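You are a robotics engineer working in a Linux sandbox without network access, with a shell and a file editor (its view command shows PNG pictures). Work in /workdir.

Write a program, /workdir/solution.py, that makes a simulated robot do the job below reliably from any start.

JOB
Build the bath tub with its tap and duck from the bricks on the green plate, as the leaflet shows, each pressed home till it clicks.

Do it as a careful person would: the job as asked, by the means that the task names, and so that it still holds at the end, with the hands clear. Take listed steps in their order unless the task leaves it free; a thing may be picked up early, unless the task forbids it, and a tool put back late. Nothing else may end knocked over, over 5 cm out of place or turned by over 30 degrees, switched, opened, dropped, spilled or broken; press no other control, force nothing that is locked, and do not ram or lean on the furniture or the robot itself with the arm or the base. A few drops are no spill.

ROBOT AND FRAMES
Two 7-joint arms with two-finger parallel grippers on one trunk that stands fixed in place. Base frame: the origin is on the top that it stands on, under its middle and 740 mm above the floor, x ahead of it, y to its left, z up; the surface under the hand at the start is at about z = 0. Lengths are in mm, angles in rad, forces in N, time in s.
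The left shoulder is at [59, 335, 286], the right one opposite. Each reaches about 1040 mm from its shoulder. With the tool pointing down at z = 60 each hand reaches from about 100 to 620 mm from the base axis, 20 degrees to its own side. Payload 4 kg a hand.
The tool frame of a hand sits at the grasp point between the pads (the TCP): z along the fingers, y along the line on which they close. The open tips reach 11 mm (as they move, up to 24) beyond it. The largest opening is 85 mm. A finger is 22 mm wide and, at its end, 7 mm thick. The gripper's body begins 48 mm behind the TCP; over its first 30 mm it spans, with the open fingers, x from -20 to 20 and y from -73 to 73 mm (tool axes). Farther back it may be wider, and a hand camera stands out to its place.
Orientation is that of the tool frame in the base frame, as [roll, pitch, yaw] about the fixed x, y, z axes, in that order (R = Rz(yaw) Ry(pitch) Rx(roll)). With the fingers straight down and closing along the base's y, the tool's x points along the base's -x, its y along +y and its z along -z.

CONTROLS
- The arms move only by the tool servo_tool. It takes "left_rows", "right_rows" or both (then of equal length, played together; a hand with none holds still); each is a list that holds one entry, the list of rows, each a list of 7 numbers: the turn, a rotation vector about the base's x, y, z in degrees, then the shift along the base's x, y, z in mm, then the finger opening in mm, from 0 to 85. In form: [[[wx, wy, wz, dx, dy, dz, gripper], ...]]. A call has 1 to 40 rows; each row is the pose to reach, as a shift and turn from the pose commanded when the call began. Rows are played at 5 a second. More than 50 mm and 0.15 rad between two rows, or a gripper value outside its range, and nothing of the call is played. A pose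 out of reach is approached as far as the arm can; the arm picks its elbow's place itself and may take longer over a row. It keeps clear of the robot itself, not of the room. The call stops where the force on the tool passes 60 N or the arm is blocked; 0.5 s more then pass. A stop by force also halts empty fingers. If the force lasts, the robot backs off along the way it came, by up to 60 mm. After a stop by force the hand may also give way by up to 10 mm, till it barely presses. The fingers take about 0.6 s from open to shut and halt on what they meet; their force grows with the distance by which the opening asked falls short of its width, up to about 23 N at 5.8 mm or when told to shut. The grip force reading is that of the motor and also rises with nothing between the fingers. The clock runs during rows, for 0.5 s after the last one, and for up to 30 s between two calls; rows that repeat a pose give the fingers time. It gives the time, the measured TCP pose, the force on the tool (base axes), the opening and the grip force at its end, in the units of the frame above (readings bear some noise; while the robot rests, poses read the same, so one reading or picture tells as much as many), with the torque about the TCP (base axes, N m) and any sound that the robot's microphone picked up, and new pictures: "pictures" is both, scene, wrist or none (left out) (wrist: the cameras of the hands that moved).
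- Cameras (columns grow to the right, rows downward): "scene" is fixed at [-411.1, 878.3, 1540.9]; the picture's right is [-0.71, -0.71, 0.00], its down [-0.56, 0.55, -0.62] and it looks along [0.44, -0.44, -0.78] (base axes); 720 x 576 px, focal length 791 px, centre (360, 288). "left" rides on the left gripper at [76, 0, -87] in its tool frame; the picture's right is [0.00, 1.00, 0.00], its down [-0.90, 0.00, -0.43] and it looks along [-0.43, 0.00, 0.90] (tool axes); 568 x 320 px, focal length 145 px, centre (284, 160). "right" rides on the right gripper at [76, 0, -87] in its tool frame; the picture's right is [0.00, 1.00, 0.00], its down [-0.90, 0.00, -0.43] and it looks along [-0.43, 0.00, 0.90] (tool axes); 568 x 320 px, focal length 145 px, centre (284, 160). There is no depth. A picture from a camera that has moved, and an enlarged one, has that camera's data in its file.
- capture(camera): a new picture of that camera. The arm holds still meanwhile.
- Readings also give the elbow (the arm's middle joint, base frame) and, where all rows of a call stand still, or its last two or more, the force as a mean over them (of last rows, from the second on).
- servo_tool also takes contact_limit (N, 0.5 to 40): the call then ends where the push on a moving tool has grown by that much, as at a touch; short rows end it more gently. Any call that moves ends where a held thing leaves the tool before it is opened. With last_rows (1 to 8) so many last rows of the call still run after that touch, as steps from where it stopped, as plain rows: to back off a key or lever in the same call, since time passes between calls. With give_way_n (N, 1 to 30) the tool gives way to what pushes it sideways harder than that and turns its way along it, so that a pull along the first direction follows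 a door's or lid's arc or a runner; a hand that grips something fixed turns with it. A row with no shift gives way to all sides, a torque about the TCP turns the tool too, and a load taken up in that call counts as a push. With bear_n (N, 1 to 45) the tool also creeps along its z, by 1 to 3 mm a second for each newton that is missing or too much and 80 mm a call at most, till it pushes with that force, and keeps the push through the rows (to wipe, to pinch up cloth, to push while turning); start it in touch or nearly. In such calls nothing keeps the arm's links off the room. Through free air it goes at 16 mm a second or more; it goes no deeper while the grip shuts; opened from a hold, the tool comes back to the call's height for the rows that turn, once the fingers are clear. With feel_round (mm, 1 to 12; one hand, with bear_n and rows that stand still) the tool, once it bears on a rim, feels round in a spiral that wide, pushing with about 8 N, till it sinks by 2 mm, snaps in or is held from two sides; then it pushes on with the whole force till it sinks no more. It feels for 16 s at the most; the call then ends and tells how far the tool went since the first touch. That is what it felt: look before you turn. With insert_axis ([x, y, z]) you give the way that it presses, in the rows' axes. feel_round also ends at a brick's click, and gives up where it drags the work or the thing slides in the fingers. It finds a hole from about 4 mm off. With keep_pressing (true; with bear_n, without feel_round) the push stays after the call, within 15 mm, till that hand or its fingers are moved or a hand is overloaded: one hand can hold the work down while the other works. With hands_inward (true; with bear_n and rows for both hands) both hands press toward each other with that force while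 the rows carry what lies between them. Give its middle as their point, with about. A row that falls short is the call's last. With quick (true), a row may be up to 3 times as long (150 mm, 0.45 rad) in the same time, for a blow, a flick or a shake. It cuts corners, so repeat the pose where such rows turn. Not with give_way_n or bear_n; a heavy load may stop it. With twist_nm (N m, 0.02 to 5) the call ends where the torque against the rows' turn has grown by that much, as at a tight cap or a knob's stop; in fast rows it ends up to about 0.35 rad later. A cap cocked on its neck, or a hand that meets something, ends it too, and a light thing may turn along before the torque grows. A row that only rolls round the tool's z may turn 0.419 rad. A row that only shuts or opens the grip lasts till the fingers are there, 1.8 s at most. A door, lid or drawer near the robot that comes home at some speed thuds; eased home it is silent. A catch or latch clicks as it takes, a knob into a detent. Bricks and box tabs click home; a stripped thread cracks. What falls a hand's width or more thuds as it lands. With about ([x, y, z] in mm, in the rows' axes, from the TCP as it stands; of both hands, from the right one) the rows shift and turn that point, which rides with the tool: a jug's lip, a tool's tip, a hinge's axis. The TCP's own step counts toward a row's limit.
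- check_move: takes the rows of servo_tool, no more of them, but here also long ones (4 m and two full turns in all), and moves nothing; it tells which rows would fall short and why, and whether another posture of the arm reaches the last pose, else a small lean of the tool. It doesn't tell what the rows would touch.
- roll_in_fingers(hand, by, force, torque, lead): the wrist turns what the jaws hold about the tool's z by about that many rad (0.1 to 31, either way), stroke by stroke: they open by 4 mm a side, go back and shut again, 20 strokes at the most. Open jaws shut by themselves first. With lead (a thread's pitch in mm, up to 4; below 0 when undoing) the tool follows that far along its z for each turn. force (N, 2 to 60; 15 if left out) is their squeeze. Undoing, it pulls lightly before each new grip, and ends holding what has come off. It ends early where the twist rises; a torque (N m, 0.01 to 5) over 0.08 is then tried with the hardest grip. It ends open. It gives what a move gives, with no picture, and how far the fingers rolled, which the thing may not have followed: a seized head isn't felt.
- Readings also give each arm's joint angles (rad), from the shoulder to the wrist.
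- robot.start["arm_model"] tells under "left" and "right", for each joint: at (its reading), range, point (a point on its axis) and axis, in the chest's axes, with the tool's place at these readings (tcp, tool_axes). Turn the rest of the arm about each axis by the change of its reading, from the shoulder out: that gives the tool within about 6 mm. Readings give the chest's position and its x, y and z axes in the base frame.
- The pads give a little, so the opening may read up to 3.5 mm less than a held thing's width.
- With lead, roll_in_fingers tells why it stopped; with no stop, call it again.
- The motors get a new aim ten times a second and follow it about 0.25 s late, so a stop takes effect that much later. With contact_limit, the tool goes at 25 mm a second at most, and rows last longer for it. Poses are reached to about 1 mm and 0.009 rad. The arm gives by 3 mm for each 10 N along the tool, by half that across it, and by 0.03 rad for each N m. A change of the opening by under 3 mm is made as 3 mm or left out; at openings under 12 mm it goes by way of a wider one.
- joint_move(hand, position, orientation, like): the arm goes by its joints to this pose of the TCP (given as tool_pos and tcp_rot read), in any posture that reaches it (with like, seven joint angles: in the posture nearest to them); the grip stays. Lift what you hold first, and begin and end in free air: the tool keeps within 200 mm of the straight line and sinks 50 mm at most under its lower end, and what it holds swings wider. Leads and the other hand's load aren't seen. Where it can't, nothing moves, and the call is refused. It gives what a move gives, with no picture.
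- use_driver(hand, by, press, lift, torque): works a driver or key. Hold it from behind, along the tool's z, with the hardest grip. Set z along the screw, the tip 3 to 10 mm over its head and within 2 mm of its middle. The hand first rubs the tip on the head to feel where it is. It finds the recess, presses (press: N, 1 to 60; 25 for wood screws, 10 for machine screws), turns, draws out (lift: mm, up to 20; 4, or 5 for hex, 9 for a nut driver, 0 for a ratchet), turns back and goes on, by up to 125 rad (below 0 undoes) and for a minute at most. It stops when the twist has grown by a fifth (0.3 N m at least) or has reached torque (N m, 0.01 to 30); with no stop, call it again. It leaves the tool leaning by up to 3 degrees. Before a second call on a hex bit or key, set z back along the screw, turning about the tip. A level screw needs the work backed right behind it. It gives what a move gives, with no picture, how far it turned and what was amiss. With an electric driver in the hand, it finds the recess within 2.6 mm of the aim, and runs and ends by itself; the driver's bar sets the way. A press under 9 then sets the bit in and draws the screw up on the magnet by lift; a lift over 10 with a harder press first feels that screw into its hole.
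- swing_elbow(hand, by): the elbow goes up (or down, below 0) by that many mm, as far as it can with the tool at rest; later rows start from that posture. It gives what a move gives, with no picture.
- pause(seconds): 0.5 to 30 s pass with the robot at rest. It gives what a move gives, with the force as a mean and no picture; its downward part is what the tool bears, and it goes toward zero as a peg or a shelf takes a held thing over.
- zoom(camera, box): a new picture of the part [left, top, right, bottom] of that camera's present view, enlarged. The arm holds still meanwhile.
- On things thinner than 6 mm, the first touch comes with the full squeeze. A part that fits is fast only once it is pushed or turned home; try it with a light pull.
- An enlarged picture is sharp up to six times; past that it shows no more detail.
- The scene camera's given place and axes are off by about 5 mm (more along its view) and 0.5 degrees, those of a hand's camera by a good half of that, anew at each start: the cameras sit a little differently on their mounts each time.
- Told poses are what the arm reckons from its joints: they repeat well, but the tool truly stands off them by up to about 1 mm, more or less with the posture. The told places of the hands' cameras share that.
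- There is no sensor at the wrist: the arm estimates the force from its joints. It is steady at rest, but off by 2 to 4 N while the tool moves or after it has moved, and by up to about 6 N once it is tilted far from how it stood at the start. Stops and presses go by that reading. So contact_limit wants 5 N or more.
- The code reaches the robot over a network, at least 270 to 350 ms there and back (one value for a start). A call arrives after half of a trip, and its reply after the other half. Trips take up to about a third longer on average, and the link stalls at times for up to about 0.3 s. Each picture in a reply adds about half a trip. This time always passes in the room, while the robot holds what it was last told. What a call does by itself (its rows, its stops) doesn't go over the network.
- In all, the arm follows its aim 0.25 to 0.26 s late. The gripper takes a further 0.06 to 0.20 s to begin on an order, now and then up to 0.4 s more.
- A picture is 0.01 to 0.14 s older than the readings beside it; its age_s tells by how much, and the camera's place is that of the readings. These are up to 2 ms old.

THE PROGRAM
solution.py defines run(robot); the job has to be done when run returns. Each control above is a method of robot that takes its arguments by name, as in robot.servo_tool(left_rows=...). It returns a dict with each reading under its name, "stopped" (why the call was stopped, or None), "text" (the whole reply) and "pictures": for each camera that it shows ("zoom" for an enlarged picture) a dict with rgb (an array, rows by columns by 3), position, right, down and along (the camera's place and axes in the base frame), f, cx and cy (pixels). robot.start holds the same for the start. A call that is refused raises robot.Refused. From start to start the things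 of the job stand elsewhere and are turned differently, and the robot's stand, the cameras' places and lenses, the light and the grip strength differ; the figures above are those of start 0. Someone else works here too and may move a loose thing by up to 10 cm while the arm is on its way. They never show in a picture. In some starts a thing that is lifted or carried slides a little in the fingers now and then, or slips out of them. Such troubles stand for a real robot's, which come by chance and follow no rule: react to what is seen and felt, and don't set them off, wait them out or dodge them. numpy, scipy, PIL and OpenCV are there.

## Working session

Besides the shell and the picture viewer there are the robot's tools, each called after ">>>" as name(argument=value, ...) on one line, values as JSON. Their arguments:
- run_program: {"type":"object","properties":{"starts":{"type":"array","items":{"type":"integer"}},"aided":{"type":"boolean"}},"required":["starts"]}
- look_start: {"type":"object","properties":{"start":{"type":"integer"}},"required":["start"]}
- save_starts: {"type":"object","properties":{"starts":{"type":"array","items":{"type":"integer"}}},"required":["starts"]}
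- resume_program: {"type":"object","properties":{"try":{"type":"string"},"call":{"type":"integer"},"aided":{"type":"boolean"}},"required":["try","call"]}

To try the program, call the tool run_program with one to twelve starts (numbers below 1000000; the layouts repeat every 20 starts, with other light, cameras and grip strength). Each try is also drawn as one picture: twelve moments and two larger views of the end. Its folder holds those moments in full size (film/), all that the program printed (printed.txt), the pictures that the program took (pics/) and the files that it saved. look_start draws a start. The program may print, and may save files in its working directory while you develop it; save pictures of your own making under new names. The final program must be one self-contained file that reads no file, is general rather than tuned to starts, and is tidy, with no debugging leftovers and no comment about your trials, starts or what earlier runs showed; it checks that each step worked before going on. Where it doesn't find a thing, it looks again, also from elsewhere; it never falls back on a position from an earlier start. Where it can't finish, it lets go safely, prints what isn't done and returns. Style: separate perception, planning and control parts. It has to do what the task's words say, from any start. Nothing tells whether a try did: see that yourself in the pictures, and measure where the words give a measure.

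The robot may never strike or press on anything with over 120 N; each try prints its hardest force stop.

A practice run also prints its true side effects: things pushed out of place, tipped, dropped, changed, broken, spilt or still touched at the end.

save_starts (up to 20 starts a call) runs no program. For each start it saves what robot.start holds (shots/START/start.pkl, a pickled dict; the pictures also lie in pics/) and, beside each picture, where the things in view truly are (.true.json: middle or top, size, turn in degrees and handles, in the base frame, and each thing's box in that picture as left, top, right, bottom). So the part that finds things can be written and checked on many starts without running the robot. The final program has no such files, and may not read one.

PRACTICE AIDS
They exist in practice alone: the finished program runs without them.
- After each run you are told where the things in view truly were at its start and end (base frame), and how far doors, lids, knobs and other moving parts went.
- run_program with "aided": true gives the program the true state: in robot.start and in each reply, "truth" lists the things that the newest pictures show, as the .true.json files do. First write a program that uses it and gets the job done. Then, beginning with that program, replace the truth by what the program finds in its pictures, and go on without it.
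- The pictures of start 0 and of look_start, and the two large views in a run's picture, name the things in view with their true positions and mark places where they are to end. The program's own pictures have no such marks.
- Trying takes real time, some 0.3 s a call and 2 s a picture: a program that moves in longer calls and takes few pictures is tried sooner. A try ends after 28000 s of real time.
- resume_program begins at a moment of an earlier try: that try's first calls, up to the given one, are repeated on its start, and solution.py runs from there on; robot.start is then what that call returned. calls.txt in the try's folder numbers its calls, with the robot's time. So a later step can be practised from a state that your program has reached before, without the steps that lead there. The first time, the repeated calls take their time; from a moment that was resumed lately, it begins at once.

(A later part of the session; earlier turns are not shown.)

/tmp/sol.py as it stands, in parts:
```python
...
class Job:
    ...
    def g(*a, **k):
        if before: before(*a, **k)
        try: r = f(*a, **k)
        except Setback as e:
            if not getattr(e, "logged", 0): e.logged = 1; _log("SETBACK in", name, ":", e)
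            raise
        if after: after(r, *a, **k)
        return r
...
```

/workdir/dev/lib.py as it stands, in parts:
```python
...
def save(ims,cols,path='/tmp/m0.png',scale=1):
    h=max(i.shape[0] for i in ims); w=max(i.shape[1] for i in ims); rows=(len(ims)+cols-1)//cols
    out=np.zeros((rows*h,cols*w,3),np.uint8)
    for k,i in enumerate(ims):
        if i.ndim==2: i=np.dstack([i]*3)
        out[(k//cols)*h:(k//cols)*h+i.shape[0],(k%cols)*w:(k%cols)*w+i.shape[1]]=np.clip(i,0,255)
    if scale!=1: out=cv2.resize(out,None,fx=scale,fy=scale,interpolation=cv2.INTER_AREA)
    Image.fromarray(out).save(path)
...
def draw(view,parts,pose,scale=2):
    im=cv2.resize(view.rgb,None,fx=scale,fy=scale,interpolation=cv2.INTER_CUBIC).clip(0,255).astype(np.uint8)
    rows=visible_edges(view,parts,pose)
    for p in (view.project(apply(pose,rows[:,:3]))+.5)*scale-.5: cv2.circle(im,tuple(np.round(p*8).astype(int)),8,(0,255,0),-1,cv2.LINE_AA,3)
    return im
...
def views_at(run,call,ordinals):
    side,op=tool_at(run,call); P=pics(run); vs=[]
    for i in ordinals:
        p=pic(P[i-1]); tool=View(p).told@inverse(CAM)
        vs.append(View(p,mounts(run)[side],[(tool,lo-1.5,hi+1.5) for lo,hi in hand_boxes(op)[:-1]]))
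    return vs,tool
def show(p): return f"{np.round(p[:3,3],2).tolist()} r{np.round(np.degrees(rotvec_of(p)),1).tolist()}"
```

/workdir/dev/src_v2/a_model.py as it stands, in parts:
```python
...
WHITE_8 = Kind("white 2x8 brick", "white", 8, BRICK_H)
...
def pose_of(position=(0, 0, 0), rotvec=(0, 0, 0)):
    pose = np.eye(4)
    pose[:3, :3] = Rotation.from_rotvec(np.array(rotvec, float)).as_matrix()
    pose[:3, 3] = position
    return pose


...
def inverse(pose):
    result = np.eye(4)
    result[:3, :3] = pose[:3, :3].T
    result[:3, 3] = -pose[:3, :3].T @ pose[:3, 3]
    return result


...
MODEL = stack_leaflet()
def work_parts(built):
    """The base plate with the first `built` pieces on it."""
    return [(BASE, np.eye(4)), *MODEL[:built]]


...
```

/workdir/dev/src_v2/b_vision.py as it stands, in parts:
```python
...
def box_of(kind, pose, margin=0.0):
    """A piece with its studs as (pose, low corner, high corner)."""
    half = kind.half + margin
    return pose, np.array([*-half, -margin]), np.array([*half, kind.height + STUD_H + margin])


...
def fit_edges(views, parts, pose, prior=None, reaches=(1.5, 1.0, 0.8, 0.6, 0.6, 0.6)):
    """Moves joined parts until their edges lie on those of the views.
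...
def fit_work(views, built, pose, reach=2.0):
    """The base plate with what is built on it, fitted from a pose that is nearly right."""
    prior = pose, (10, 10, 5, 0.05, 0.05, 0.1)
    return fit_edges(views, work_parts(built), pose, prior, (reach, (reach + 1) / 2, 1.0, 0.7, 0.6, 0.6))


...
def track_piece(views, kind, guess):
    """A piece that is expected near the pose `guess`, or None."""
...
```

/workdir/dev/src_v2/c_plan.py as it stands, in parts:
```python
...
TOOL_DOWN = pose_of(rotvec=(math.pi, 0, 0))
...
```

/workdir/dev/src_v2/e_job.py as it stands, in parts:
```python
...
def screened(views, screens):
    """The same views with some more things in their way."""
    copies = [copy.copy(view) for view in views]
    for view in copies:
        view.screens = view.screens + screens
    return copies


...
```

```bash
cd /workdir; cat > dev/seg.sh <<'E'
#!/bin/bash
# seg.sh RUN A B : log from "===== A" up to "===== B", from the first place on
awk -v a="===== $2 " -v b="===== $3 " 'index($0,a){f=1} index($0,b){f=0} f' /workdir/runs/$1/log.txt | awk '/ place/{g=1} g' | grep -v '   work\|   piece\|     - ' | sed 's/yaw[^ ]* //; s/ g[0-9.]* / /; s/ p[0-9]*\]/]/' | cut -c1-140
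E
chmod +x dev/seg.sh; dev/seg.sh 018_start207 13 14 | tail -62; grep -c pop runs/018*/log.txt; dev/seg.sh 018_start201 2 3 | sed -n 18,50p
```

```text
[521 833s] place
[522 837s]   . r 14r [210.2, -56.9, 112.0] -> [413.7, 104.8, 169.8] t0.4 F[-0.5 -0.1  0.9] o31.7   [0.5, 0.9, -0.8, 1.3, 0.6, 1.3, -0.3]
[524 837s]   sight: piece in target [-0.64, -0.42, 37.14] r[-0.42, 0.09, -0.19] tips in piece [0.73 0.17 7.47]
[525 841s]   . r 10r [-0.0, 0.8, -31.3] -> [413.9, 105.6, 138.2] t0.4 F[ 0.3 -0.1  2.1] o31.7   
[527 841s]   sight: piece in target [0.48, -0.39, 6.07] r[-0.41, 0.03, -0.23] tips in piece [0.1  0.29 6.75]
[528 844s]   . r 3r [-0.6, -0.2, -0.2] -> [413.2, 105.0, 138.0] t0.4 F[ 0.9 -0.1  1.6] o31.7   
[530 844s]   sight: piece in target [-0.25, 0.23, 5.81] r[-0.42, 0.03, -0.14] tips in piece [0.05 0.14 6.62]
[531 847s]   . r 2r [0.3, 0.1, -1.2] -> [413.7, 105.6, 137.2] t0.4 F[ 0.8 -0.7  2. ] o31.7   
[531 847s] press 24.0
[532 849s]   . r 6r [0.0, 0.0, -6.0] -> [413.7, 105.7, 137.0] t0.4 F[-0.6 -3.3 12. ] o31.7   
[533 851s]   . r 4r [0.0, 0.0, -3.5] -> [413.8, 105.9, 137.0] t0.4 F[-1.2 -4.7 16.8] o31.7   
[534 852s]   . r 4r [0.0, 0.0, 9.3] -> [413.8, 105.9, 137.1] t0.4 F[ 1.  -0.8  2.1] o31.7   
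[536 852s]   sight: piece in target [0.41, 0.05, 4.3] r[-0.44, -0.04, -0.06] tips in piece [0.42 0.05 7.31]
[537 855s]   . r 2r [0.0, 0.0, 4.5] -> [413.6, 105.9, 141.3] t0.4 F[ 0.7 -0.5  0.5] o31.7   
[539 855s]   sight: piece in target [0.18, 0.09, 8.22] r[-0.47, -0.07, -0.15] tips in piece [0.5  0.21 7.56]
[541 855s]   sight: piece in target [0.34, 0.12, 8.52] r[-0.48, -0.07, -0.19] tips in piece [0.36 0.19 7.4 ]
[542 859s]   . r 3r [-0.1, -0.4, -2.7] -> [412.9, 105.0, 139.1] t0.4 F[ 0.4 -0.7  1.7] o31.7   
[544 859s]   sight: piece in target [-0.65, 0.32, 6.47] r[-0.48, -0.12, -0.08] tips in piece [0.27 0.04 7.29]
[545 862s]   . r 3r [0.6, 0.4, -0.6] -> [413.9, 105.9, 138.4] t0.4 F[ 0.2 -0.2  1.7] o31.7   
[547 862s]   sight: piece in target [0.51, -0.3, 5.84] r[-0.46, -0.12, -0.18] tips in piece [0.14 0.31 7.43]
[548 865s]   . r 2r [-0.5, -0.3, -1.2] -> [413.7, 105.4, 136.9] t0.4 F[0.4 0.  1.6] o31.7   
[548 865s] press 24.0
[549 867s]   . r 6r [0.0, 0.0, -6.0] -> [413.5, 105.8, 135.1] t0.4 F[-0.9 -2.2 10.2] o31.7   
[550 868s]   . r 5r [0.0, 0.0, -3.8] -> [413.6, 105.8, 132.9] t0.5 F[-0.9 -3.  12.9] o31.7   
[551 870s]   . r 4r [0.0, 0.0, -3.2] -> [413.7, 105.8, 132.9] t0.4 F[-0.4 -2.7 16.9] o31.7   
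[552 872s]   . r 3r [0.0, 0.0, -2.2] -> [413.7, 105.9, 132.8] t0.3 F[-1.2 -3.5 20.7] o31.7   
[553 873s]   . r 3r [0.0, 0.0, -2.0] -> [413.8, 106.0, 132.7] t0.3 F[-1.6 -4.6 24.1] o31.7   
[554 875s]   . r 4r [0.0, 0.0, 13.0] -> [413.1, 105.0, 132.7] t0.2 F[0.3 0.  2.4] o31.7   
[556 875s]   sight: piece in target [-0.54, 0.1, 0.08] r[-0.26, -0.37, -0.04] tips in piece [0.26 0.19 7.43]
[557 878s]   . r 2r [0.0, 0.0, 0.0] -> [413.3, 105.2, 132.8] t0.2 F[ 0.5 -0.1  2. ] o46.5   
[558 880s]   . r 5r [0.0, 0.0, 50.0] -> [413.8, 105.4, 182.4] t0.3 F[-0.8 -0.3 -1.2] o46.5   
[558 880s] secure; clicks 0
[560 880s] push_home
[561 883s]   . r 2r [0.0, 0.0, 0.0] -> [413.8, 105.3, 182.2] t0.2 F[-0.9 -0.5 -1.1] o0.0   
[562 885s]   . r 3r [-0.1, 0.2, -26.6] -> [413.1, 106.2, 155.5] t0.2 F[-0.2 -0.4  1.5] o0.0   
[562 885s] press 46.0
[563 887s]   . r 6r [0.0, 0.0, -6.0] -> [413.2, 106.0, 149.8] t0.2 F[-0.2  0.2  0.8] o0.0   
[564 889s]   . r 6r [0.0, 0.0, -6.0] -> [413.3, 106.3, 149.4] t0.6 F[-0.7 -1.1 10.1] o0.0   
[565 891s]   . r 6r [0.0, 0.0, -6.0] -> [413.7, 106.4, 148.9] t0.6 F[-1.9 -3.4 18.4] o0.0  click 
[566 893s]   . r 4r [0.0, 0.0, 11.4] -> [412.9, 105.8, 149.4] t0.2 F[-0.2  0.4  1.3] o0.0  pop 
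[567 894s]   . r 2r [0.8, -0.3, 10.2] -> [414.1, 105.4, 159.4] t0.4 F[-0.6  0.3  0.3] o0.0   
[568 896s]   . r 3r [-0.3, 0.0, 23.0] -> [413.7, 105.9, 182.4] t0.2 F[-0.3  0.8  0.6] o0.0   
[569 897s]   . r 2r [0.0, 0.0, 0.0] -> [413.7, 105.7, 182.1] t0.2 F[-0.4  0.9  0.6] o45.5   
[571 897s] push_home
[572 900s]   . r 2r [0.0, 0.0, 0.0] -> [413.7, 105.8, 182.0] t0.2 F[-0.4  0.9  0.6] o0.0   
[573 902s]   . r 3r [-0.7, -0.5, -26.4] -> [413.3, 104.8, 155.9] t0.2 F[-0.5 -0.8  1. ] o0.0   
[573 902s] press 46.0
[574 904s]   . r 6r [0.0, 0.0, -6.0] -> [413.6, 105.0, 150.0] t0.2 F[-0.4 -0.5  1.8] o0.0   
[575 906s]   . r 6r [0.0, 0.0, -6.0] -> [413.6, 105.0, 149.0] t0.3 F[-1.5 -2.  10. ] o0.0   
[576 908s]   . r 6r [0.0, 0.0, -6.0] -> [413.6, 105.0, 148.9] t0.6 F[-1.9 -3.4 19.5] o0.0   
[577 910s]   . r 6r [0.0, 0.0, -6.0] -> [413.7, 105.2, 148.8] t0.7 F[-3.5 -6.3 29.3] o0.0   
[578 912s]   . r 5r [0.0, 0.0, -4.4] -> [413.8, 105.5, 148.7] t0.8 F[-4.6 -8.2 35.8] o0.0  click, pop 
[579 914s]   . r 4r [0.0, 0.0, -2.8] -> [413.8, 105.9, 148.9] t0.8 F[-5.4 -9.7 40.7] o0.0  click, pop, click 
[580 916s]   . r 4r [0.0, 0.0, 24.2] -> [413.0, 105.4, 149.5] t0.2 F[ 0.4 -0.1  1.6] o0.0  pop 
[581 917s]   . r 2r [0.0, -0.1, 10.1] -> [413.1, 104.7, 159.1] t0.2 F[ 0.6 -0.5 -0.3] o0.0  click 
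[582 918s]   . r 3r [0.7, 0.7, 23.3] -> [413.8, 105.2, 183.0] t0.2 F[ 1.2  0.  -1.4] o0.0   
[583 920s]   . r 2r [0.0, 0.0, 0.0] -> [413.8, 105.1, 182.4] t0.3 F[ 0.6  0.  -0.3] o46.5   
[585 920s] built 14
[586 929s]   . r 31r [-163.9, -665.1, 147.6] -> [249.8, -559.4, 330.0] t0.1 F[ 1.5 -0.7  0.6] o46.5   [-1.3, -0.0, -0.4, 1.8, -0.0, 1.4, 0.0
[586 929s] END real 1533 cpu 51
runs/018_start200/log.txt:0
runs/018_start201/log.txt:1
runs/018_start203/log.txt:0
runs/018_start207/log.txt:4
runs/018_start209/log.txt:0
runs/018_start212/log.txt:0
runs/018_start215/log.txt:0
runs/018_start216/log.txt:0
runs/018_start218/log.txt:0
runs/018_start219/log.txt:0
[150 242s] press 24.0
[151 244s]   . l 6r [0.0, 0.0, -6.0] -> [409.6, 96.5, 65.9] t0.4 F[-3.   1.   9.5] o31.7   
[152 246s]   . l 4r [0.0, 0.0, -3.4] -> [409.7, 96.4, 65.6] t0.4 F[-4.6  2.2 16.4] o31.7   
[153 247s]   . l 3r [0.0, 0.0, -2.0] -> [409.8, 96.3, 65.4] t0.4 F[-5.1  2.2 18.1] o31.7   
[154 249s]   . l 3r [0.0, 0.0, -2.0] -> [409.7, 96.2, 63.4] t0.5 F[-3.4  0.6 18.1] o31.7   
[155 250s]   . l 3r [0.0, 0.0, -2.0] -> [409.7, 96.1, 62.9] t0.5 F[-4.7  1.  22.9] o31.7  click 
[156 252s]   . l 4r [0.0, 0.0, 11.1] -> [409.9, 96.1, 63.4] t0.2 F[-0.6 -1.5 -0.9] o31.7   
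[158 252s]   sight: piece in target [0.18, 0.11, 0.19] r[-0.28, -0.0, -0.1] tips in piece [ 0.57 -1.02  7.63]
[159 254s]   . l 2r [0.0, 0.0, 0.0] -> [409.5, 96.6, 63.5] t0.2 F[-1.2 -0.6 -1. ] o45.6   
[160 256s]   . l 5r [0.0, 0.0, 50.0] -> [409.2, 96.9, 113.2] t0.2 F[-1.   0.4 -2.3] o45.6   
[160 256s] secure; clicks 0
[162 256s] push_home
[163 259s]   . l 2r [0.0, 0.0, 0.0] -> [409.2, 96.9, 113.0] t0.2 F[-1.   0.3 -2.3] o0.0   
[164 262s]   . l 3r [0.2, -0.1, -27.6] -> [409.8, 97.1, 85.0] t0.3 F[-1.5 -0.5  0.9] o0.0   
[164 262s] press 46.0
[165 264s]   . l 6r [0.0, 0.0, -6.0] -> [409.7, 96.3, 79.3] t0.3 F[ 0.1 -0.3  0.1] o0.0   
[166 266s]   . l 6r [0.0, 0.0, -6.0] -> [410.1, 96.3, 78.9] t0.1 F[-2.4  1.4 11.2] o0.0   
[167 268s]   . l 6r [0.0, 0.0, -6.0] -> [410.2, 96.2, 78.8] t0.2 F[-4.2  2.6 23.6] o0.0   
[168 270s]   . l 6r [0.0, 0.0, -5.8] -> [410.4, 96.2, 78.8] t0.2 F[-7.1  4.6 36.5] o0.0   
[169 271s]   . l 4r [0.0, 0.0, -2.6] -> [410.6, 96.1, 78.7] t0.2 F[-8.7  5.6 42.9] o0.0   
[170 273s]   . l 3r [0.0, 0.0, -2.0] -> [410.7, 96.0, 78.7] t0.2 F[-9.6  6.2 47.3] o0.0   
[171 274s]   . l 4r [0.0, 0.0, 22.1] -> [409.9, 96.6, 78.9] t0.3 F[ 0.3 -0.5 -0.1] o0.0   
[172 276s]   . l 2r [-0.5, 0.2, 10.5] -> [409.5, 97.0, 89.4] t0.2 F[-1.6  0.  -1. ] o0.0   
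[173 277s]   . l 3r [-0.3, -0.1, 23.8] -> [408.5, 96.9, 113.5] t0.2 F[-0.1 -0.1 -1.7] o0.0   
[174 279s]   . l 2r [0.0, 0.0, 0.0] -> [408.5, 97.0, 113.2] t0.2 F[-0.2 -0.1 -1.7] o46.4   
[176 279s] push_home
[177 282s]   . l 2r [0.0, 0.0, 0.0] -> [408.5, 97.0, 113.2] t0.2 F[-0.2  0.  -1.7] o0.0   
[178 285s]   . l 5r [-45.9, 9.0, -27.9] -> [362.9, 106.3, 85.7] t0.3 F[-0.4  0.2 -0.9] o0.0   
[178 285s] press 46.0
[179 287s]   . l 6r [0.0, 0.0, -6.0] -> [363.1, 106.4, 79.8] t0.2 F[-1.   0.9  0.2] o0.0   
[180 289s]   . l 6r [0.0, 0.0, -6.0] -> [363.3, 105.8, 78.7] t0.2 F[-3.4  2.4 12.2] o0.0   
[181 291s]   . l 6r [0.0, 0.0, -6.0] -> [363.3, 105.7, 78.6] t0.3 F[-6.1  4.6 26.4] o0.0   
[182 293s]   . l 5r [0.0, 0.0, -4.7] -> [363.5, 105.6, 78.6] t0.3 F[-8.3  6.2 38.1] o0.0   
```

```bash
cd /workdir; grep -n -B3 -A3 pop runs/018_start201/log.txt | cut -c1-200; grep -n 'click' runs/018_start201/log.txt | cut -c1-150 | head -30; ls runs/018_start201; cat runs/018_start201/printed.txt | head
```

```text
157-[136 228s p74]   . l 2r [0.3, -0.3, -1.1] -> [410.4, 96.2, 67.4] yaw-10.9 t0.4 F[-0.5  0.2  1.3] o31.7 g30.8   
158-[136 228s p74] press 24.0
159-[137 230s p74]   . l 6r [0.0, 0.0, -6.0] -> [410.7, 96.1, 67.0] yaw-10.8 t0.3 F[-1.1  0.2 12. ] o31.7 g30.9   
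160:[138 232s p74]   . l 4r [0.0, 0.0, -3.3] -> [410.7, 96.1, 67.0] yaw-10.8 t0.3 F[-2.8  1.4 19. ] o31.7 g31.0  pop 
161-[139 233s p74]   . l 4r [0.0, 0.0, 8.9] -> [409.8, 97.2, 67.0] yaw-10.9 t0.4 F[-0.3 -0.1  1.2] o31.7 g30.6   
162-[141 233s p76]   piece [0.66, -0.4, 0.04] r[0.0, 0.06, -0.01] 0.80/0.90 n456
163-[141 233s p76]   work [410.0, 96.8, 6.3] yaw-10.9 t0.1 moved [0.29, -0.29, 0.06] r[0.04, 0.0, -0.13] 0.83/0.87 n436
90:[89 161s p52]   . l 4r [0.0, 0.0, -3.6] -> [361.0, 105.6, 43.1] yaw-10.6 t0.2 F[-2.9  1.9 12.9] o31.7 g30.6  click 
97:[94 167s p54] secure; clicks 1
127:[115 199s p64]   . l 5r [0.0, 0.0, -3.9] -> [456.8, 88.0, 42.8] yaw-14.0 t0.3 F[-3.3  0.9  8.7] o31.7 g30.8  click 
134:[120 205s p66] secure; clicks 1
182:[155 250s p82]   . l 3r [0.0, 0.0, -2.0] -> [409.7, 96.1, 62.9] yaw-11.0 t0.5 F[-4.7  1.  22.9] o31.7 g31.1  click 
189:[160 256s p84] secure; clicks 0
296:[246 389s p106] secure; clicks 0
305:[253 400s p108]   . l 6r [0.0, 0.0, -6.0] -> [370.8, 104.5, 98.0] yaw-10.7 t0.0 F[-5.5  4.3 26.5] o0.0 g21.3  click 
338:[278 449s p116]   . r 4r [0.0, 0.0, -3.6] -> [409.9, 98.1, 82.1] yaw-10.4 t0.1 F[-1.5 -3.1 15.3] o31.7 g30.9  click 
345:[283 455s p118] secure; clicks 1
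374:[304 490s p126]   . r 3r [0.0, 0.0, -2.0] -> [449.6, 90.6, 81.4] yaw-10.7 t0.3 F[-3.2 -4.5 21.8] o31.7 g31.1  click 
381:[309 496s p128] secure; clicks 1
457:[389 627s p180]   . r 3r [0.0, 0.0, -2.0] -> [394.6, 100.7, 93.7] yaw169.4 t0.1 F[-0.2 -5.2 20.4] o31.7 g30.7  click 
464:[394 633s p182] secure; clicks 1
512:[430 700s p194]   . l 3r [0.0, 0.0, -2.0] -> [456.5, 87.0, 93.5] yaw-10.7 t0.2 F[-4.2  4.4 19. ] o31.7 g31.5  click 
519:[435 706s p196] secure; clicks 1
549:[456 739s p206]   . l 5r [0.0, 0.0, -4.2] -> [346.0, 108.1, 101.4] yaw-10.2 t0.1 F[-3.4  1.2 12.1] o31.7 g30.6  click 
556:[461 746s p208] secure; clicks 1
632:[538 892s p254]   . r 6r [0.0, 0.0, -4.9] -> [346.8, 109.2, 120.0] yaw80.0 t0.9 F[-1.6 -1.4 10.9] o31.7 g30.7  click 
639:[543 899s p256] secure; clicks 1
757:[632 1020s p296]   . l 3r [0.0, 0.0, -2.0] -> [345.9, 109.4, 130.7] yaw-10.4 t6.4 F[-5.   2.9 22.5] o31.7 g30.9  click 
764:[637 1026s p298] secure; clicks 1
820:[687 1106s p326]   . l 3r [0.0, 0.0, -2.2] -> [448.8, 90.6, 110.6] yaw-10.5 t1.1 F[-4.2  1.5 14.5] o31.7 g30.4  click 
827:[692 1112s p328] secure; clicks 1
853:[710 1141s p336]   . l 5r [0.0, 0.0, -4.1] -> [442.9, 91.8, 119.9] yaw-10.5 t0.4 F[-1.7  0.9 11.5] o31.7 g30.7  click 
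860:[715 1148s p338] secure; clicks 1
896:[741 1197s p348] secure; clicks 0
905:[748 1210s p350]   . r 6r [0.0, 0.0, -6.0] -> [443.7, 92.7, 149.3] yaw169.2 t0.4 F[-2.9 -2.9 18.7] o0.0 g22.6  click 
calls.txt
film
film.png
log.txt
pics
printed.txt
solution.py
The bath tub is built.
```

```bash
cd /workdir; grep -h -o 'click, click' runs/*/log.txt | wc -l; cat > /tmp/press.py <<'E'
import re,glob,numpy as np
pat=re.compile(r'\. ([lr]) \d+r (\[.*?\]) -> (\[.*?\]) yaw\S+ t\S+ F\[(.*?)\] o(\S+)')
out=[]
for f in sorted(glob.glob('/workdir/runs/01[478]_start*/log.txt')):
    L=open(f).read().split('\n')
    for i,l in enumerate(L):
        if ' press ' not in l: continue
        m0=pat.search(L[i-1])
        if not m0: continue
        p0=np.array(eval(m0[3])); F0=np.array(m0[4].split(),float); sh=np.array([59,335 if m0[1]=='l' else -335]); r=p0[:2]-sh; R=np.linalg.norm(r); u=r/R; v=np.array([-u[1],u[0]])*(1 if m0[1]=='l' else -1)
        depth=0; k=0
        for l2 in L[i+1:]:
            m=pat.search(l2)
            if not m: break
            d=eval(m[2])[2]
            p=np.array(eval(m[3]))-p0; F=np.array(m[4].split(),float)-F0
            out.append([k if d<0 else -1,R,float(m[5])>5,depth-d+p[2],p[:2]@u,p[:2]@v,F[:2]@u,F[:2]@v,F[2]])
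            if d>0: break
            depth-=d; k+=1
A=np.array(out)
print('R, n, compression, dr, dt, Fr, Ft, Fz')
for name,sel in (('first grip step',(A[:,0]==0)&(A[:,2]==1)),('grip F>15',(A[:,8]>15)&(A[:,2]==1)),('finger F>25',(A[:,8]>25)&(A[:,2]==0)),('eased',A[:,0]==-1)):
    print(name)
    for lo,hi in ((200,340),(340,400),(400,460),(460,520),(520,700)):
        B=A[sel&(A[:,1]>lo)&(A[:,1]<=hi)]
        if len(B): print('  ',lo,hi,len(B),B[:,3:].mean(0).round(2),B[:,4:8].std(0).round(2))
E
python /tmp/press.py
```

```text
1
R, n, compression, dr, dt, Fr, Ft, Fz
first grip step
   200 340 11 [ 4.15  0.43 -0.08 -2.14  0.27 10.28] [0.18 0.16 0.74 0.4 ]
   340 400 42 [ 4.24  0.26 -0.02 -2.07 -0.05 10.45] [0.28 0.26 0.71 0.5 ]
   400 460 80 [ 4.26  0.34 -0.02 -2.19  0.1   9.46] [0.22 0.23 0.82 0.71]
   460 520 68 [ 4.32  0.32 -0.09 -2.11  0.16  8.7 ] [0.3  0.28 0.85 0.62]
   520 700 24 [ 4.54  0.33 -0.08 -2.27  0.21  7.84] [0.24 0.27 0.79 0.48]
grip F>15
   200 340 14 [ 7.61  0.62 -0.04 -3.65  0.17 19.04] [0.27 0.24 0.64 0.35]
   340 400 67 [ 8.11  0.52 -0.03 -3.95  0.15 19.23] [0.32 0.32 0.98 0.67]
   400 460 114 [ 8.39  0.69 -0.03 -4.08  0.2  18.37] [0.33 0.22 1.08 0.89]
   460 520 108 [ 9.49  0.68 -0.1  -4.15  0.21 18.67] [0.46 0.26 1.23 0.92]
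   520 700 34 [11.21  0.97 -0.05 -5.09  0.75 19.25] [0.31 0.3  1.05 0.89]
finger F>25
   200 340 2 [11.2   1.16 -0.76 -4.08 -0.7  27.55] [0.3  0.08 0.21 0.16]
   340 400 6 [14.4   0.88 -0.19 -8.59 -0.27 35.13] [0.19 0.08 2.1  0.33]
   400 460 39 [16.93  0.99 -0.12 -8.59  0.08 35.79] [0.41 0.39 1.69 1.38]
   460 520 18 [ 1.879e+01  1.420e+00  3.000e-02 -9.780e+00  8.000e-01  3.583e+01] [0.36 0.44 1.79 1.08]
   520 700 6 [18.95  1.35 -0.57 -7.98  0.38 31.83] [0.57 0.49 1.37 1.1 ]
eased
   200 340 13 [ 0.12  0.25 -0.07 -0.1   0.14  0.22] [0.33 0.29 0.68 0.82]
   340 400 47 [ 0.05  0.07 -0.06  0.09 -0.16  0.66] [0.45 0.37 0.74 0.63]
   400 460 100 [ 0.13  0.18 -0.03  0.07  0.06  0.89] [0.41 0.35 0.86 0.93]
   460 520 79 [ 0.09 -0.08 -0.05  0.12  0.01  0.69] [0.41 0.32 0.99 0.76]
   520 700 30 [ 0.18 -0.06 -0.15  0.2   0.11  0.53] [0.42 0.35 0.67 0.78]
```

```bash
cd /workdir; cat > /tmp/v.py <<'E'
exec(open('/workdir/dev/lib.py').read())
run='018_start200'
vs,tool=views_at(run,117,(57,58))
last=pose_of((345.2,75.3,6.5),(0,0,math.radians(111.5)))
hold=inverse(pose_of((0,0,31.2))@TOOL_DOWN)
p=track_piece(vs,WHITE_8,tool@hold)
sv=screened(vs,[box_of(WHITE_8,p.pose,1.5)])
f=fit_work(sv,2,last,3.0); print(show(f.pose),f.studs,f.outline,f.samples)
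for i in range(-5,6):
    q=f.pose@pose_of((i*16,0,0)); g=fit_edges(sv,work_parts(2),q,(q,(0.05,)*3+(0.001,)*3),(0.6,)); print(i,round(g.studs,2),round(g.outline,2),g.samples)
save([draw(v,work_parts(2),f.pose,1) for v in sv]+[v.rgb for v in sv],2)
E
python /tmp/v.py
```

```text
[343.56, 75.82, 5.27] r[2.7, -3.6, 110.5] 0.16670243127642756 0.517146179215974 445
-5 0.27 0.39 156
-4 0.23 0.43 193
-3 0.21 0.5 229
-2 0.2 0.45 298
-1 0.18 0.43 404
0 0.16 0.52 445
1 0.16 0.48 487
2 0.16 0.44 508
3 0.17 0.48 465
4 0.16 0.53 441
5 0.16 0.52 419
```

View /tmp/m0.png

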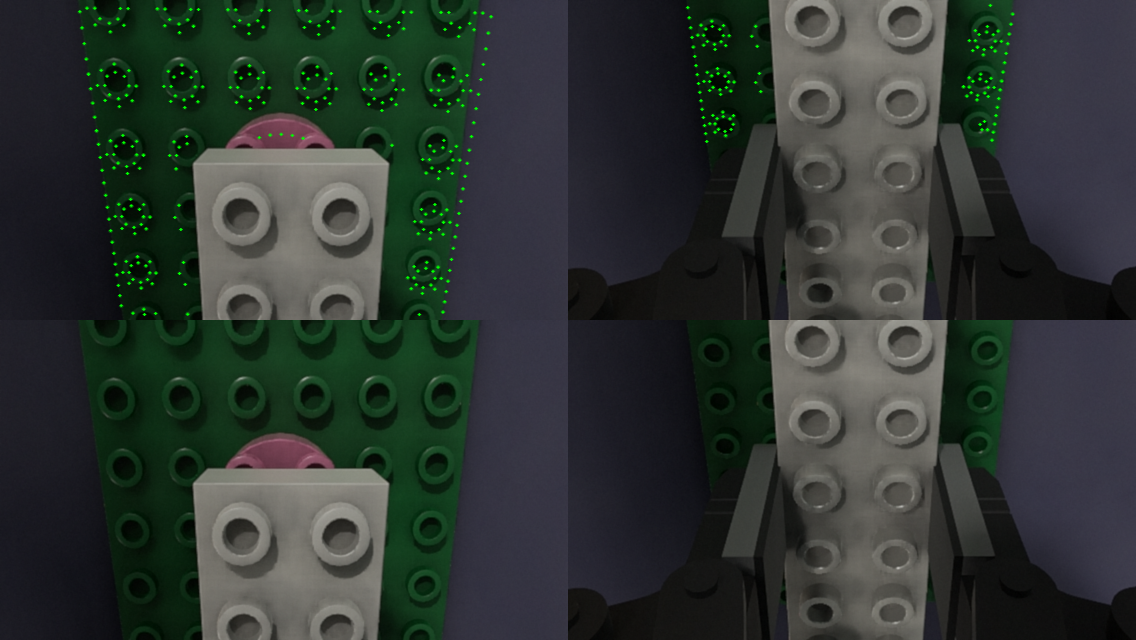

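```bash
cd /workdir; cat > dev/t_work.py <<'E'
exec(open('/workdir/dev/lib.py').read())
import pickle
def cases(run):
    L=open(f'/workdir/runs/{run}/log.txt').read().split('\n'); built=None; first=False
    for i,l in enumerate(L):
        m=re.search(r'===== (\d+)',l)
        if m: built=int(m[1])
        if l.endswith('] place'): first=True
        m=re.match(r'\[(\d+) \S+ p(\d+)\]   work (\[.*?\]) yaw(\S+) ',l)
        if m and built is not None:
            s=re.search(r'sight: piece in target (\[.*?\]) r(\[.*?\])',L[i+1])
            work=pose_of(eval(m[3]),(0,0,math.radians(float(m[4]))))
            kind,place=MODEL[built]
            if s: scr=box_of(kind,work@place@pose_of(eval(s[1]),np.radians(eval(s[2]))),1.5); tag='first' if first else 'near'; first=False
            elif 'piece' in L[i+1] and 'piece' not in L[i-1]: scr=box_of(kind,work@place,3); tag='secure'
            else: continue
            yield tag,built,int(m[1]),int(m[2]),work,scr
if __name__=='__main__':
  out=[]
  for run in sys.argv[1:]:
    for tag,built,call,p,work,scr in cases(run):
        if tag=='near': continue
        vs=screened(views_at(run,call,(p-1,p))[0],[scr])
        f=fit_work(vs,built,work,1.0)
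        w=lambda q: fit_edges(vs,work_parts(built),q,(q,(0.05,)*3+(0.001,)*3),(0.6,)).score
        w0=w(f.pose); d=[w0-w(f.pose@pose_of((i*16,j*16,0))) for i,j in ((1,0),(-1,0),(0,1),(0,-1))]
        out.append((tag,built,f.studs,f.outline,min(d[:2]),min(d[2:])))
  for tag in ('first','secure'):
    for b in range(14):
        A=np.array([o[2:] for o in out if o[0]==tag and o[1]==b])
        if len(A): print(tag,b,len(A),'min',A.min(0).round(2),'med',np.median(A,0).round(2))
E
time python dev/t_work.py 018_start20{1,3,7,9} 018_start21{2,5,6,8,9}
```

```text
first 0 9 min [ 0.74  0.7  -0.01  0.23] med [0.82 0.82 0.14 0.34]
first 1 9 min [ 0.75  0.69 -0.01  0.22] med [0.85 0.8  0.16 0.35]
first 2 9 min [0.81 0.62 0.09 0.43] med [0.84 0.82 0.1  0.51]
first 3 9 min [ 0.71  0.73 -0.01  0.42] med [0.81 0.8  0.02 0.55]
first 4 9 min [0.75 0.73 0.05 0.45] med [0.81 0.81 0.08 0.5 ]
first 5 9 min [0.67 0.66 0.   0.32] med [0.82 0.79 0.1  0.43]
first 6 9 min [ 0.69  0.71 -0.01  0.5 ] med [0.79 0.82 0.12 0.54]
first 7 9 min [0.74 0.69 0.06 0.39] med [0.79 0.8  0.2  0.45]
first 8 9 min [0.74 0.76 0.05 0.4 ] med [0.81 0.81 0.21 0.43]
first 9 9 min [0.77 0.52 0.06 0.34] med [0.82 0.73 0.15 0.43]
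first 10 9 min [0.76 0.64 0.03 0.39] med [0.82 0.81 0.15 0.46]
first 11 9 min [0.75 0.62 0.05 0.41] med [0.81 0.79 0.08 0.57]
first 12 9 min [0.74 0.69 0.07 0.44] med [0.79 0.77 0.21 0.51]
first 13 9 min [0.75 0.52 0.13 0.34] med [0.77 0.68 0.25 0.41]
secure 0 9 min [0.77 0.75 0.02 0.29] med [0.83 0.8  0.15 0.36]
secure 1 9 min [0.77 0.67 0.03 0.25] med [0.82 0.79 0.16 0.35]
secure 2 12 min [0.77 0.62 0.07 0.38] med [0.82 0.81 0.08 0.49]
secure 3 11 min [0.74 0.7  0.   0.47] med [0.8  0.8  0.03 0.53]
secure 4 9 min [0.74 0.7  0.06 0.46] med [0.81 0.79 0.09 0.51]
secure 5 9 min [0.72 0.64 0.02 0.42] med [0.78 0.79 0.1  0.51]
secure 6 10 min [0.75 0.71 0.02 0.52] med [0.79 0.79 0.12 0.54]
secure 7 12 min [0.69 0.69 0.08 0.43] med [0.79 0.79 0.12 0.55]
secure 8 9 min [0.75 0.72 0.05 0.47] med [0.8  0.79 0.1  0.52]
secure 9 10 min [0.77 0.55 0.06 0.3 ] med [0.83 0.71 0.11 0.46]
secure 10 9 min [0.75 0.71 0.02 0.45] med [0.8  0.77 0.13 0.49]
secure 11 9 min [0.69 0.57 0.08 0.41] med [0.78 0.75 0.11 0.59]
secure 12 11 min [0.71 0.57 0.08 0.38] med [0.77 0.71 0.2  0.47]
secure 13 12 min [0.72 0.58 0.14 0.37] med [0.78 0.65 0.24 0.41]
real	0m51.038s
user	0m49.695s
sys	0m0.966s
```

```bash
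cd /workdir; c(){ awk -F'[][ ]' -v a=$2 -v b=$3 '$2>=a && $2<=b' runs/$1/log.txt | grep -v '     - ' | sed 's/ g[0-9.]* / /; s/ p[0-9]*\]/]/; s/direct=//' | cut -c1-190; }; c 018_start212 72 80; c 018_start212 390 413; echo; c 018_start201 462 475
```

```text
[72 131s]   . l 18r [49.7, 360.6, 40.7] -> [250.4, 560.5, 330.3] yaw49.0 t0.1 F[0.5 1.3 1.3] o85.0   [-0.3, -0.0, 0.5, 1.8, 0.0, 1.4, 0.0]
[73 136s]   . r 14r [132.2, 123.4, -202.9] -> [332.0, -76.9, 86.7] yaw27.3 t0.3 F[-0.6  1.7  1.6] o46.1   [0.2, 0.7, -0.9, 2.0, 0.7, 0.8, -1.0]
[75 136s] plan right pink round brick at [331.5, -76.5, 5.5] yaw27.6 t0.0 s0.88 True open46 tool [331.5, -76.5, 36.7] yaw27.6 t0.0
[75 136s] pick
[76 139s]   . r 3r [-0.5, 0.4, -26.0] -> [331.9, -76.8, 60.7] yaw27.8 t0.2 F[0.4 0.2 0.8] o46.3   
[77 141s]   . r 6r [-0.4, 0.3, -24.0] -> [331.4, -75.9, 36.7] yaw27.8 t0.2 F[-0.9  1.   0.6] o46.3   
[78 143s]   . r 2r [0.0, 0.0, 0.0] -> [331.5, -75.8, 36.9] yaw27.4 t0.1 F[-0.5  0.5  0.4] o0.0   
[79 145s]   . r 2r [0.0, 0.0, 0.0] -> [331.5, -75.8, 36.8] yaw27.4 t0.1 F[-0.5  0.5  0.4] o45.6   
[80 146s]   . r 3r [-0.0, -0.7, 23.9] -> [331.4, -76.8, 60.7] yaw27.8 t0.2 F[-0.4  2.   0.5] o45.6   
[80 146s] SETBACK in pick : the fingers did not get hold of the pink round brick
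[80 146s] take_stock
[390 632s]   work [354.6, 43.2, 6.4] yaw159.0 t0.2 moved [-0.64, 0.15, 0.31] r[-0.04, -0.1, -0.15] 0.80/0.79 n1048
[390 632s]   piece [0.29, -0.16, -0.19] r[0.0, 0.0, 0.01] 0.84/0.64 n170
[390 632s] built 9
[390 632s] ===== 9 grey round brick
[390 632s] approach
[390 632s] plan right grey round brick at [222.1, 295.1, 5.5] yaw81.6 t17.7 s0.78 False open46 tool [216.1, 294.6, 35.6] yaw-8.8 t9.3
[391 640s]   . l 26r [-163.0, 540.3, 178.0] -> [250.0, 560.4, 329.7] yaw48.4 t0.2 F[ 0.2 -0.9  1.1] o45.6   [-0.5, -0.0, 0.4, 1.8, 0.0, 1.4, 0.0]
[392 649s]   . r 40r [-36.0, 852.3, -240.4] -> [214.2, 292.1, 88.5] yaw-9.1 t9.5 F[0.7 1.2 0.1] o45.6   [1.2, 1.0, -0.4, 1.1, 0.6, 1.1, -1.9]
[393 650s]   . r 3r [-5.4, 2.5, -4.1] -> [209.2, 294.1, 84.9] yaw-8.6 t8.9 F[0.6 0.6 0. ] o45.6   
[395 650s]   piece [-2.07, 2.15, -1.57] r[5.39, -3.8, -0.23] 0.78/0.62 n171
[395 650s] plan right grey round brick at [220.3, 293.4, 3.2] yaw82.4 t13.7 s0.70 True open46 tool [213.3, 290.9, 33.6] yaw60.0 t13.7
[396 657s]   . r 22r [-1.2, -5.1, -2.0] -> [208.1, 289.8, 83.0] yaw60.1 t13.7 F[1.3 1.8 1.2] o45.6   [1.2, 1.0, -0.6, 1.2, 0.8, 1.1, -0.9]
[398 657s] plan right grey round brick at [220.8, 293.2, 3.9] yaw82.3 t14.1 s0.71 True open46 tool [216.8, 289.0, 34.8] yaw-31.7 t14.1
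[399 666s]   . r 34r [3.1, -2.5, 1.1] -> [211.0, 287.3, 84.0] yaw-31.8 t14.1 F[-0.3  0.5 -0.1] o45.6   [1.3, 0.9, -0.3, 1.2, 0.6, 1.0, -2.3]
[401 666s]   piece [0.56, 0.64, -0.65] r[0.62, -1.16, -0.17] 0.78/0.65 n161
[401 666s] plan right grey round brick at [220.4, 293.9, 3.1] yaw82.4 t14.1 s0.72 True open46 tool [213.3, 291.1, 33.4] yaw60.0 t14.1
[402 674s]   . r 29r [-3.1, 1.6, -1.3] -> [207.4, 288.8, 82.9] yaw60.1 t14.1 F[1.4 0.2 1.5] o45.6   [1.2, 1.0, -0.6, 1.2, 0.8, 1.1, -0.9]
[404 674s] plan right grey round brick at [220.8, 293.2, 3.7] yaw82.4 t13.9 s0.74 True open46 tool [217.0, 289.0, 34.6] yaw-31.6 t13.9
[405 682s]   . r 29r [4.0, -1.4, 1.0] -> [211.9, 287.6, 83.6] yaw-31.7 t14.0 F[0.5 0.1 0.7] o45.6   [1.3, 0.9, -0.3, 1.2, 0.6, 1.0, -2.3]
[407 682s]   piece [0.62, 0.77, -0.71] r[0.48, -1.08, -0.16] 0.75/0.69 n161
[407 682s] plan right grey round brick at [220.3, 294.0, 2.9] yaw82.5 t14.0 s0.73 True open46 tool [213.3, 291.2, 33.2] yaw60.1 t14.0
[408 691s]   . r 29r [-4.0, 1.5, -1.1] -> [207.5, 288.2, 82.7] yaw60.0 t13.8 F[0.5 1.  1.2] o45.6   [1.2, 1.0, -0.6, 1.2, 0.8, 1.1, -0.9]
[410 691s] plan right grey round brick at [220.5, 293.1, 3.5] yaw82.4 t13.6 s0.74 True open46 tool [212.6, 289.1, 33.5] yaw60.0 t13.6
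[410 691s] pick
[411 695s]   . r 3r [-0.3, -0.8, -25.9] -> [207.8, 288.4, 56.6] yaw60.0 t13.4 F[ 0.8  0.5 -0.1] o45.6   
[412 696s]   . r 6r [4.8, 0.7, -23.1] -> [207.8, 288.5, 56.7] yaw60.0 t13.4 F[0.8 0.4 0. ] o45.6   
[413 698s]   . r 2r [-0.6, -1.1, 0.1] -> [207.2, 286.8, 56.7] yaw60.1 t13.9 F[0.5 0.6 1.2] o45.6   
[413 698s] SETBACK in pick : the fingers did not get down to the grey round brick
[413 698s] take_stock

[463 746s]   work [409.3, 97.1, 6.2] yaw-10.5 t0.3 moved [-0.05, 0.27, 0.29] r[-0.02, -0.03, 0.0] 0.86/0.85 n826
[463 746s]   piece [-0.06, -0.17, -0.44] r[0.01, -0.0, 0.18] 0.89/0.58 n166
[463 746s] built 9
[463 746s] ===== 9 grey round brick
[463 746s] approach
[463 746s] plan right grey round brick at [221.7, 348.2, 4.9] yaw93.1 t16.6 s0.80 False open46 tool [216.3, 348.3, 35.1] yaw3.2 t8.1
[464 753s]   . l 23r [-95.9, 451.9, 178.4] -> [249.5, 560.7, 330.1] yaw48.6 t0.2 F[-0.5  0.3  0. ] o46.4   [-1.1, -0.0, -0.2, 1.8, -0.0, 1.4, 0.0]
[465 762s]   . r 40r [39.0, 864.5, -227.9] -> [289.6, 305.4, 102.0] yaw0.0 t7.7 F[1.1 0.7 0.8] o45.6   [1.1, 1.1, -0.6, 0.8, 0.6, 1.3, -1.5]
[466 764s]   . r 5r [-80.2, 42.7, -17.9] -> [209.3, 347.2, 83.8] yaw3.3 t8.2 F[1.  0.2 1. ] o45.6   
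[468 764s] plan right grey round brick at [220.3, 347.8, 2.8] yaw93.6 t12.7 s0.74 True open46 tool [215.6, 351.2, 33.6] yaw27.4 t12.7
[469 768s]   . r 7r [1.4, 6.0, -0.8] -> [210.1, 353.6, 83.1] yaw27.3 t12.7 F[ 2.1 -1.4  0.9] o45.6   
[471 768s] plan right grey round brick at [220.5, 347.1, 2.7] yaw4.8 t13.3 s0.76 False open46 tool [215.3, 339.5, 30.7] yaw98.9 t22.8
[472 777s]   . r 21r [0.1, -11.9, -3.0] -> [210.9, 341.1, 79.7] yaw99.2 t23.0 F[0.7 0.7 2.5] o45.6   [1.6, 0.9, 0.4, 1.4, -0.4, 0.6, 0.6]
[474 777s]   piece [1.0, 0.12, 0.64] r[0.01, -0.0, -0.04] 0.93/0.87 n154
[474 777s] plan right grey round brick at [221.3, 347.3, 3.5] yaw4.8 t13.3 s0.92 True open46 tool [215.6, 348.4, 34.2] yaw115.9 t13.3
[475 783s]   . r 34r [-0.4, 9.4, 3.9] -> [202.4, 346.2, 299.0] yaw109.6 t10.2 F[1.3 2.3 0.3] o45.6   [1.4, 1.1, 0.4, 0.0, -0.2, 1.9, 0.6]
[475 783s] SETBACK in approach : the right arm did not get to its goal
[475 783s] take_stock
```

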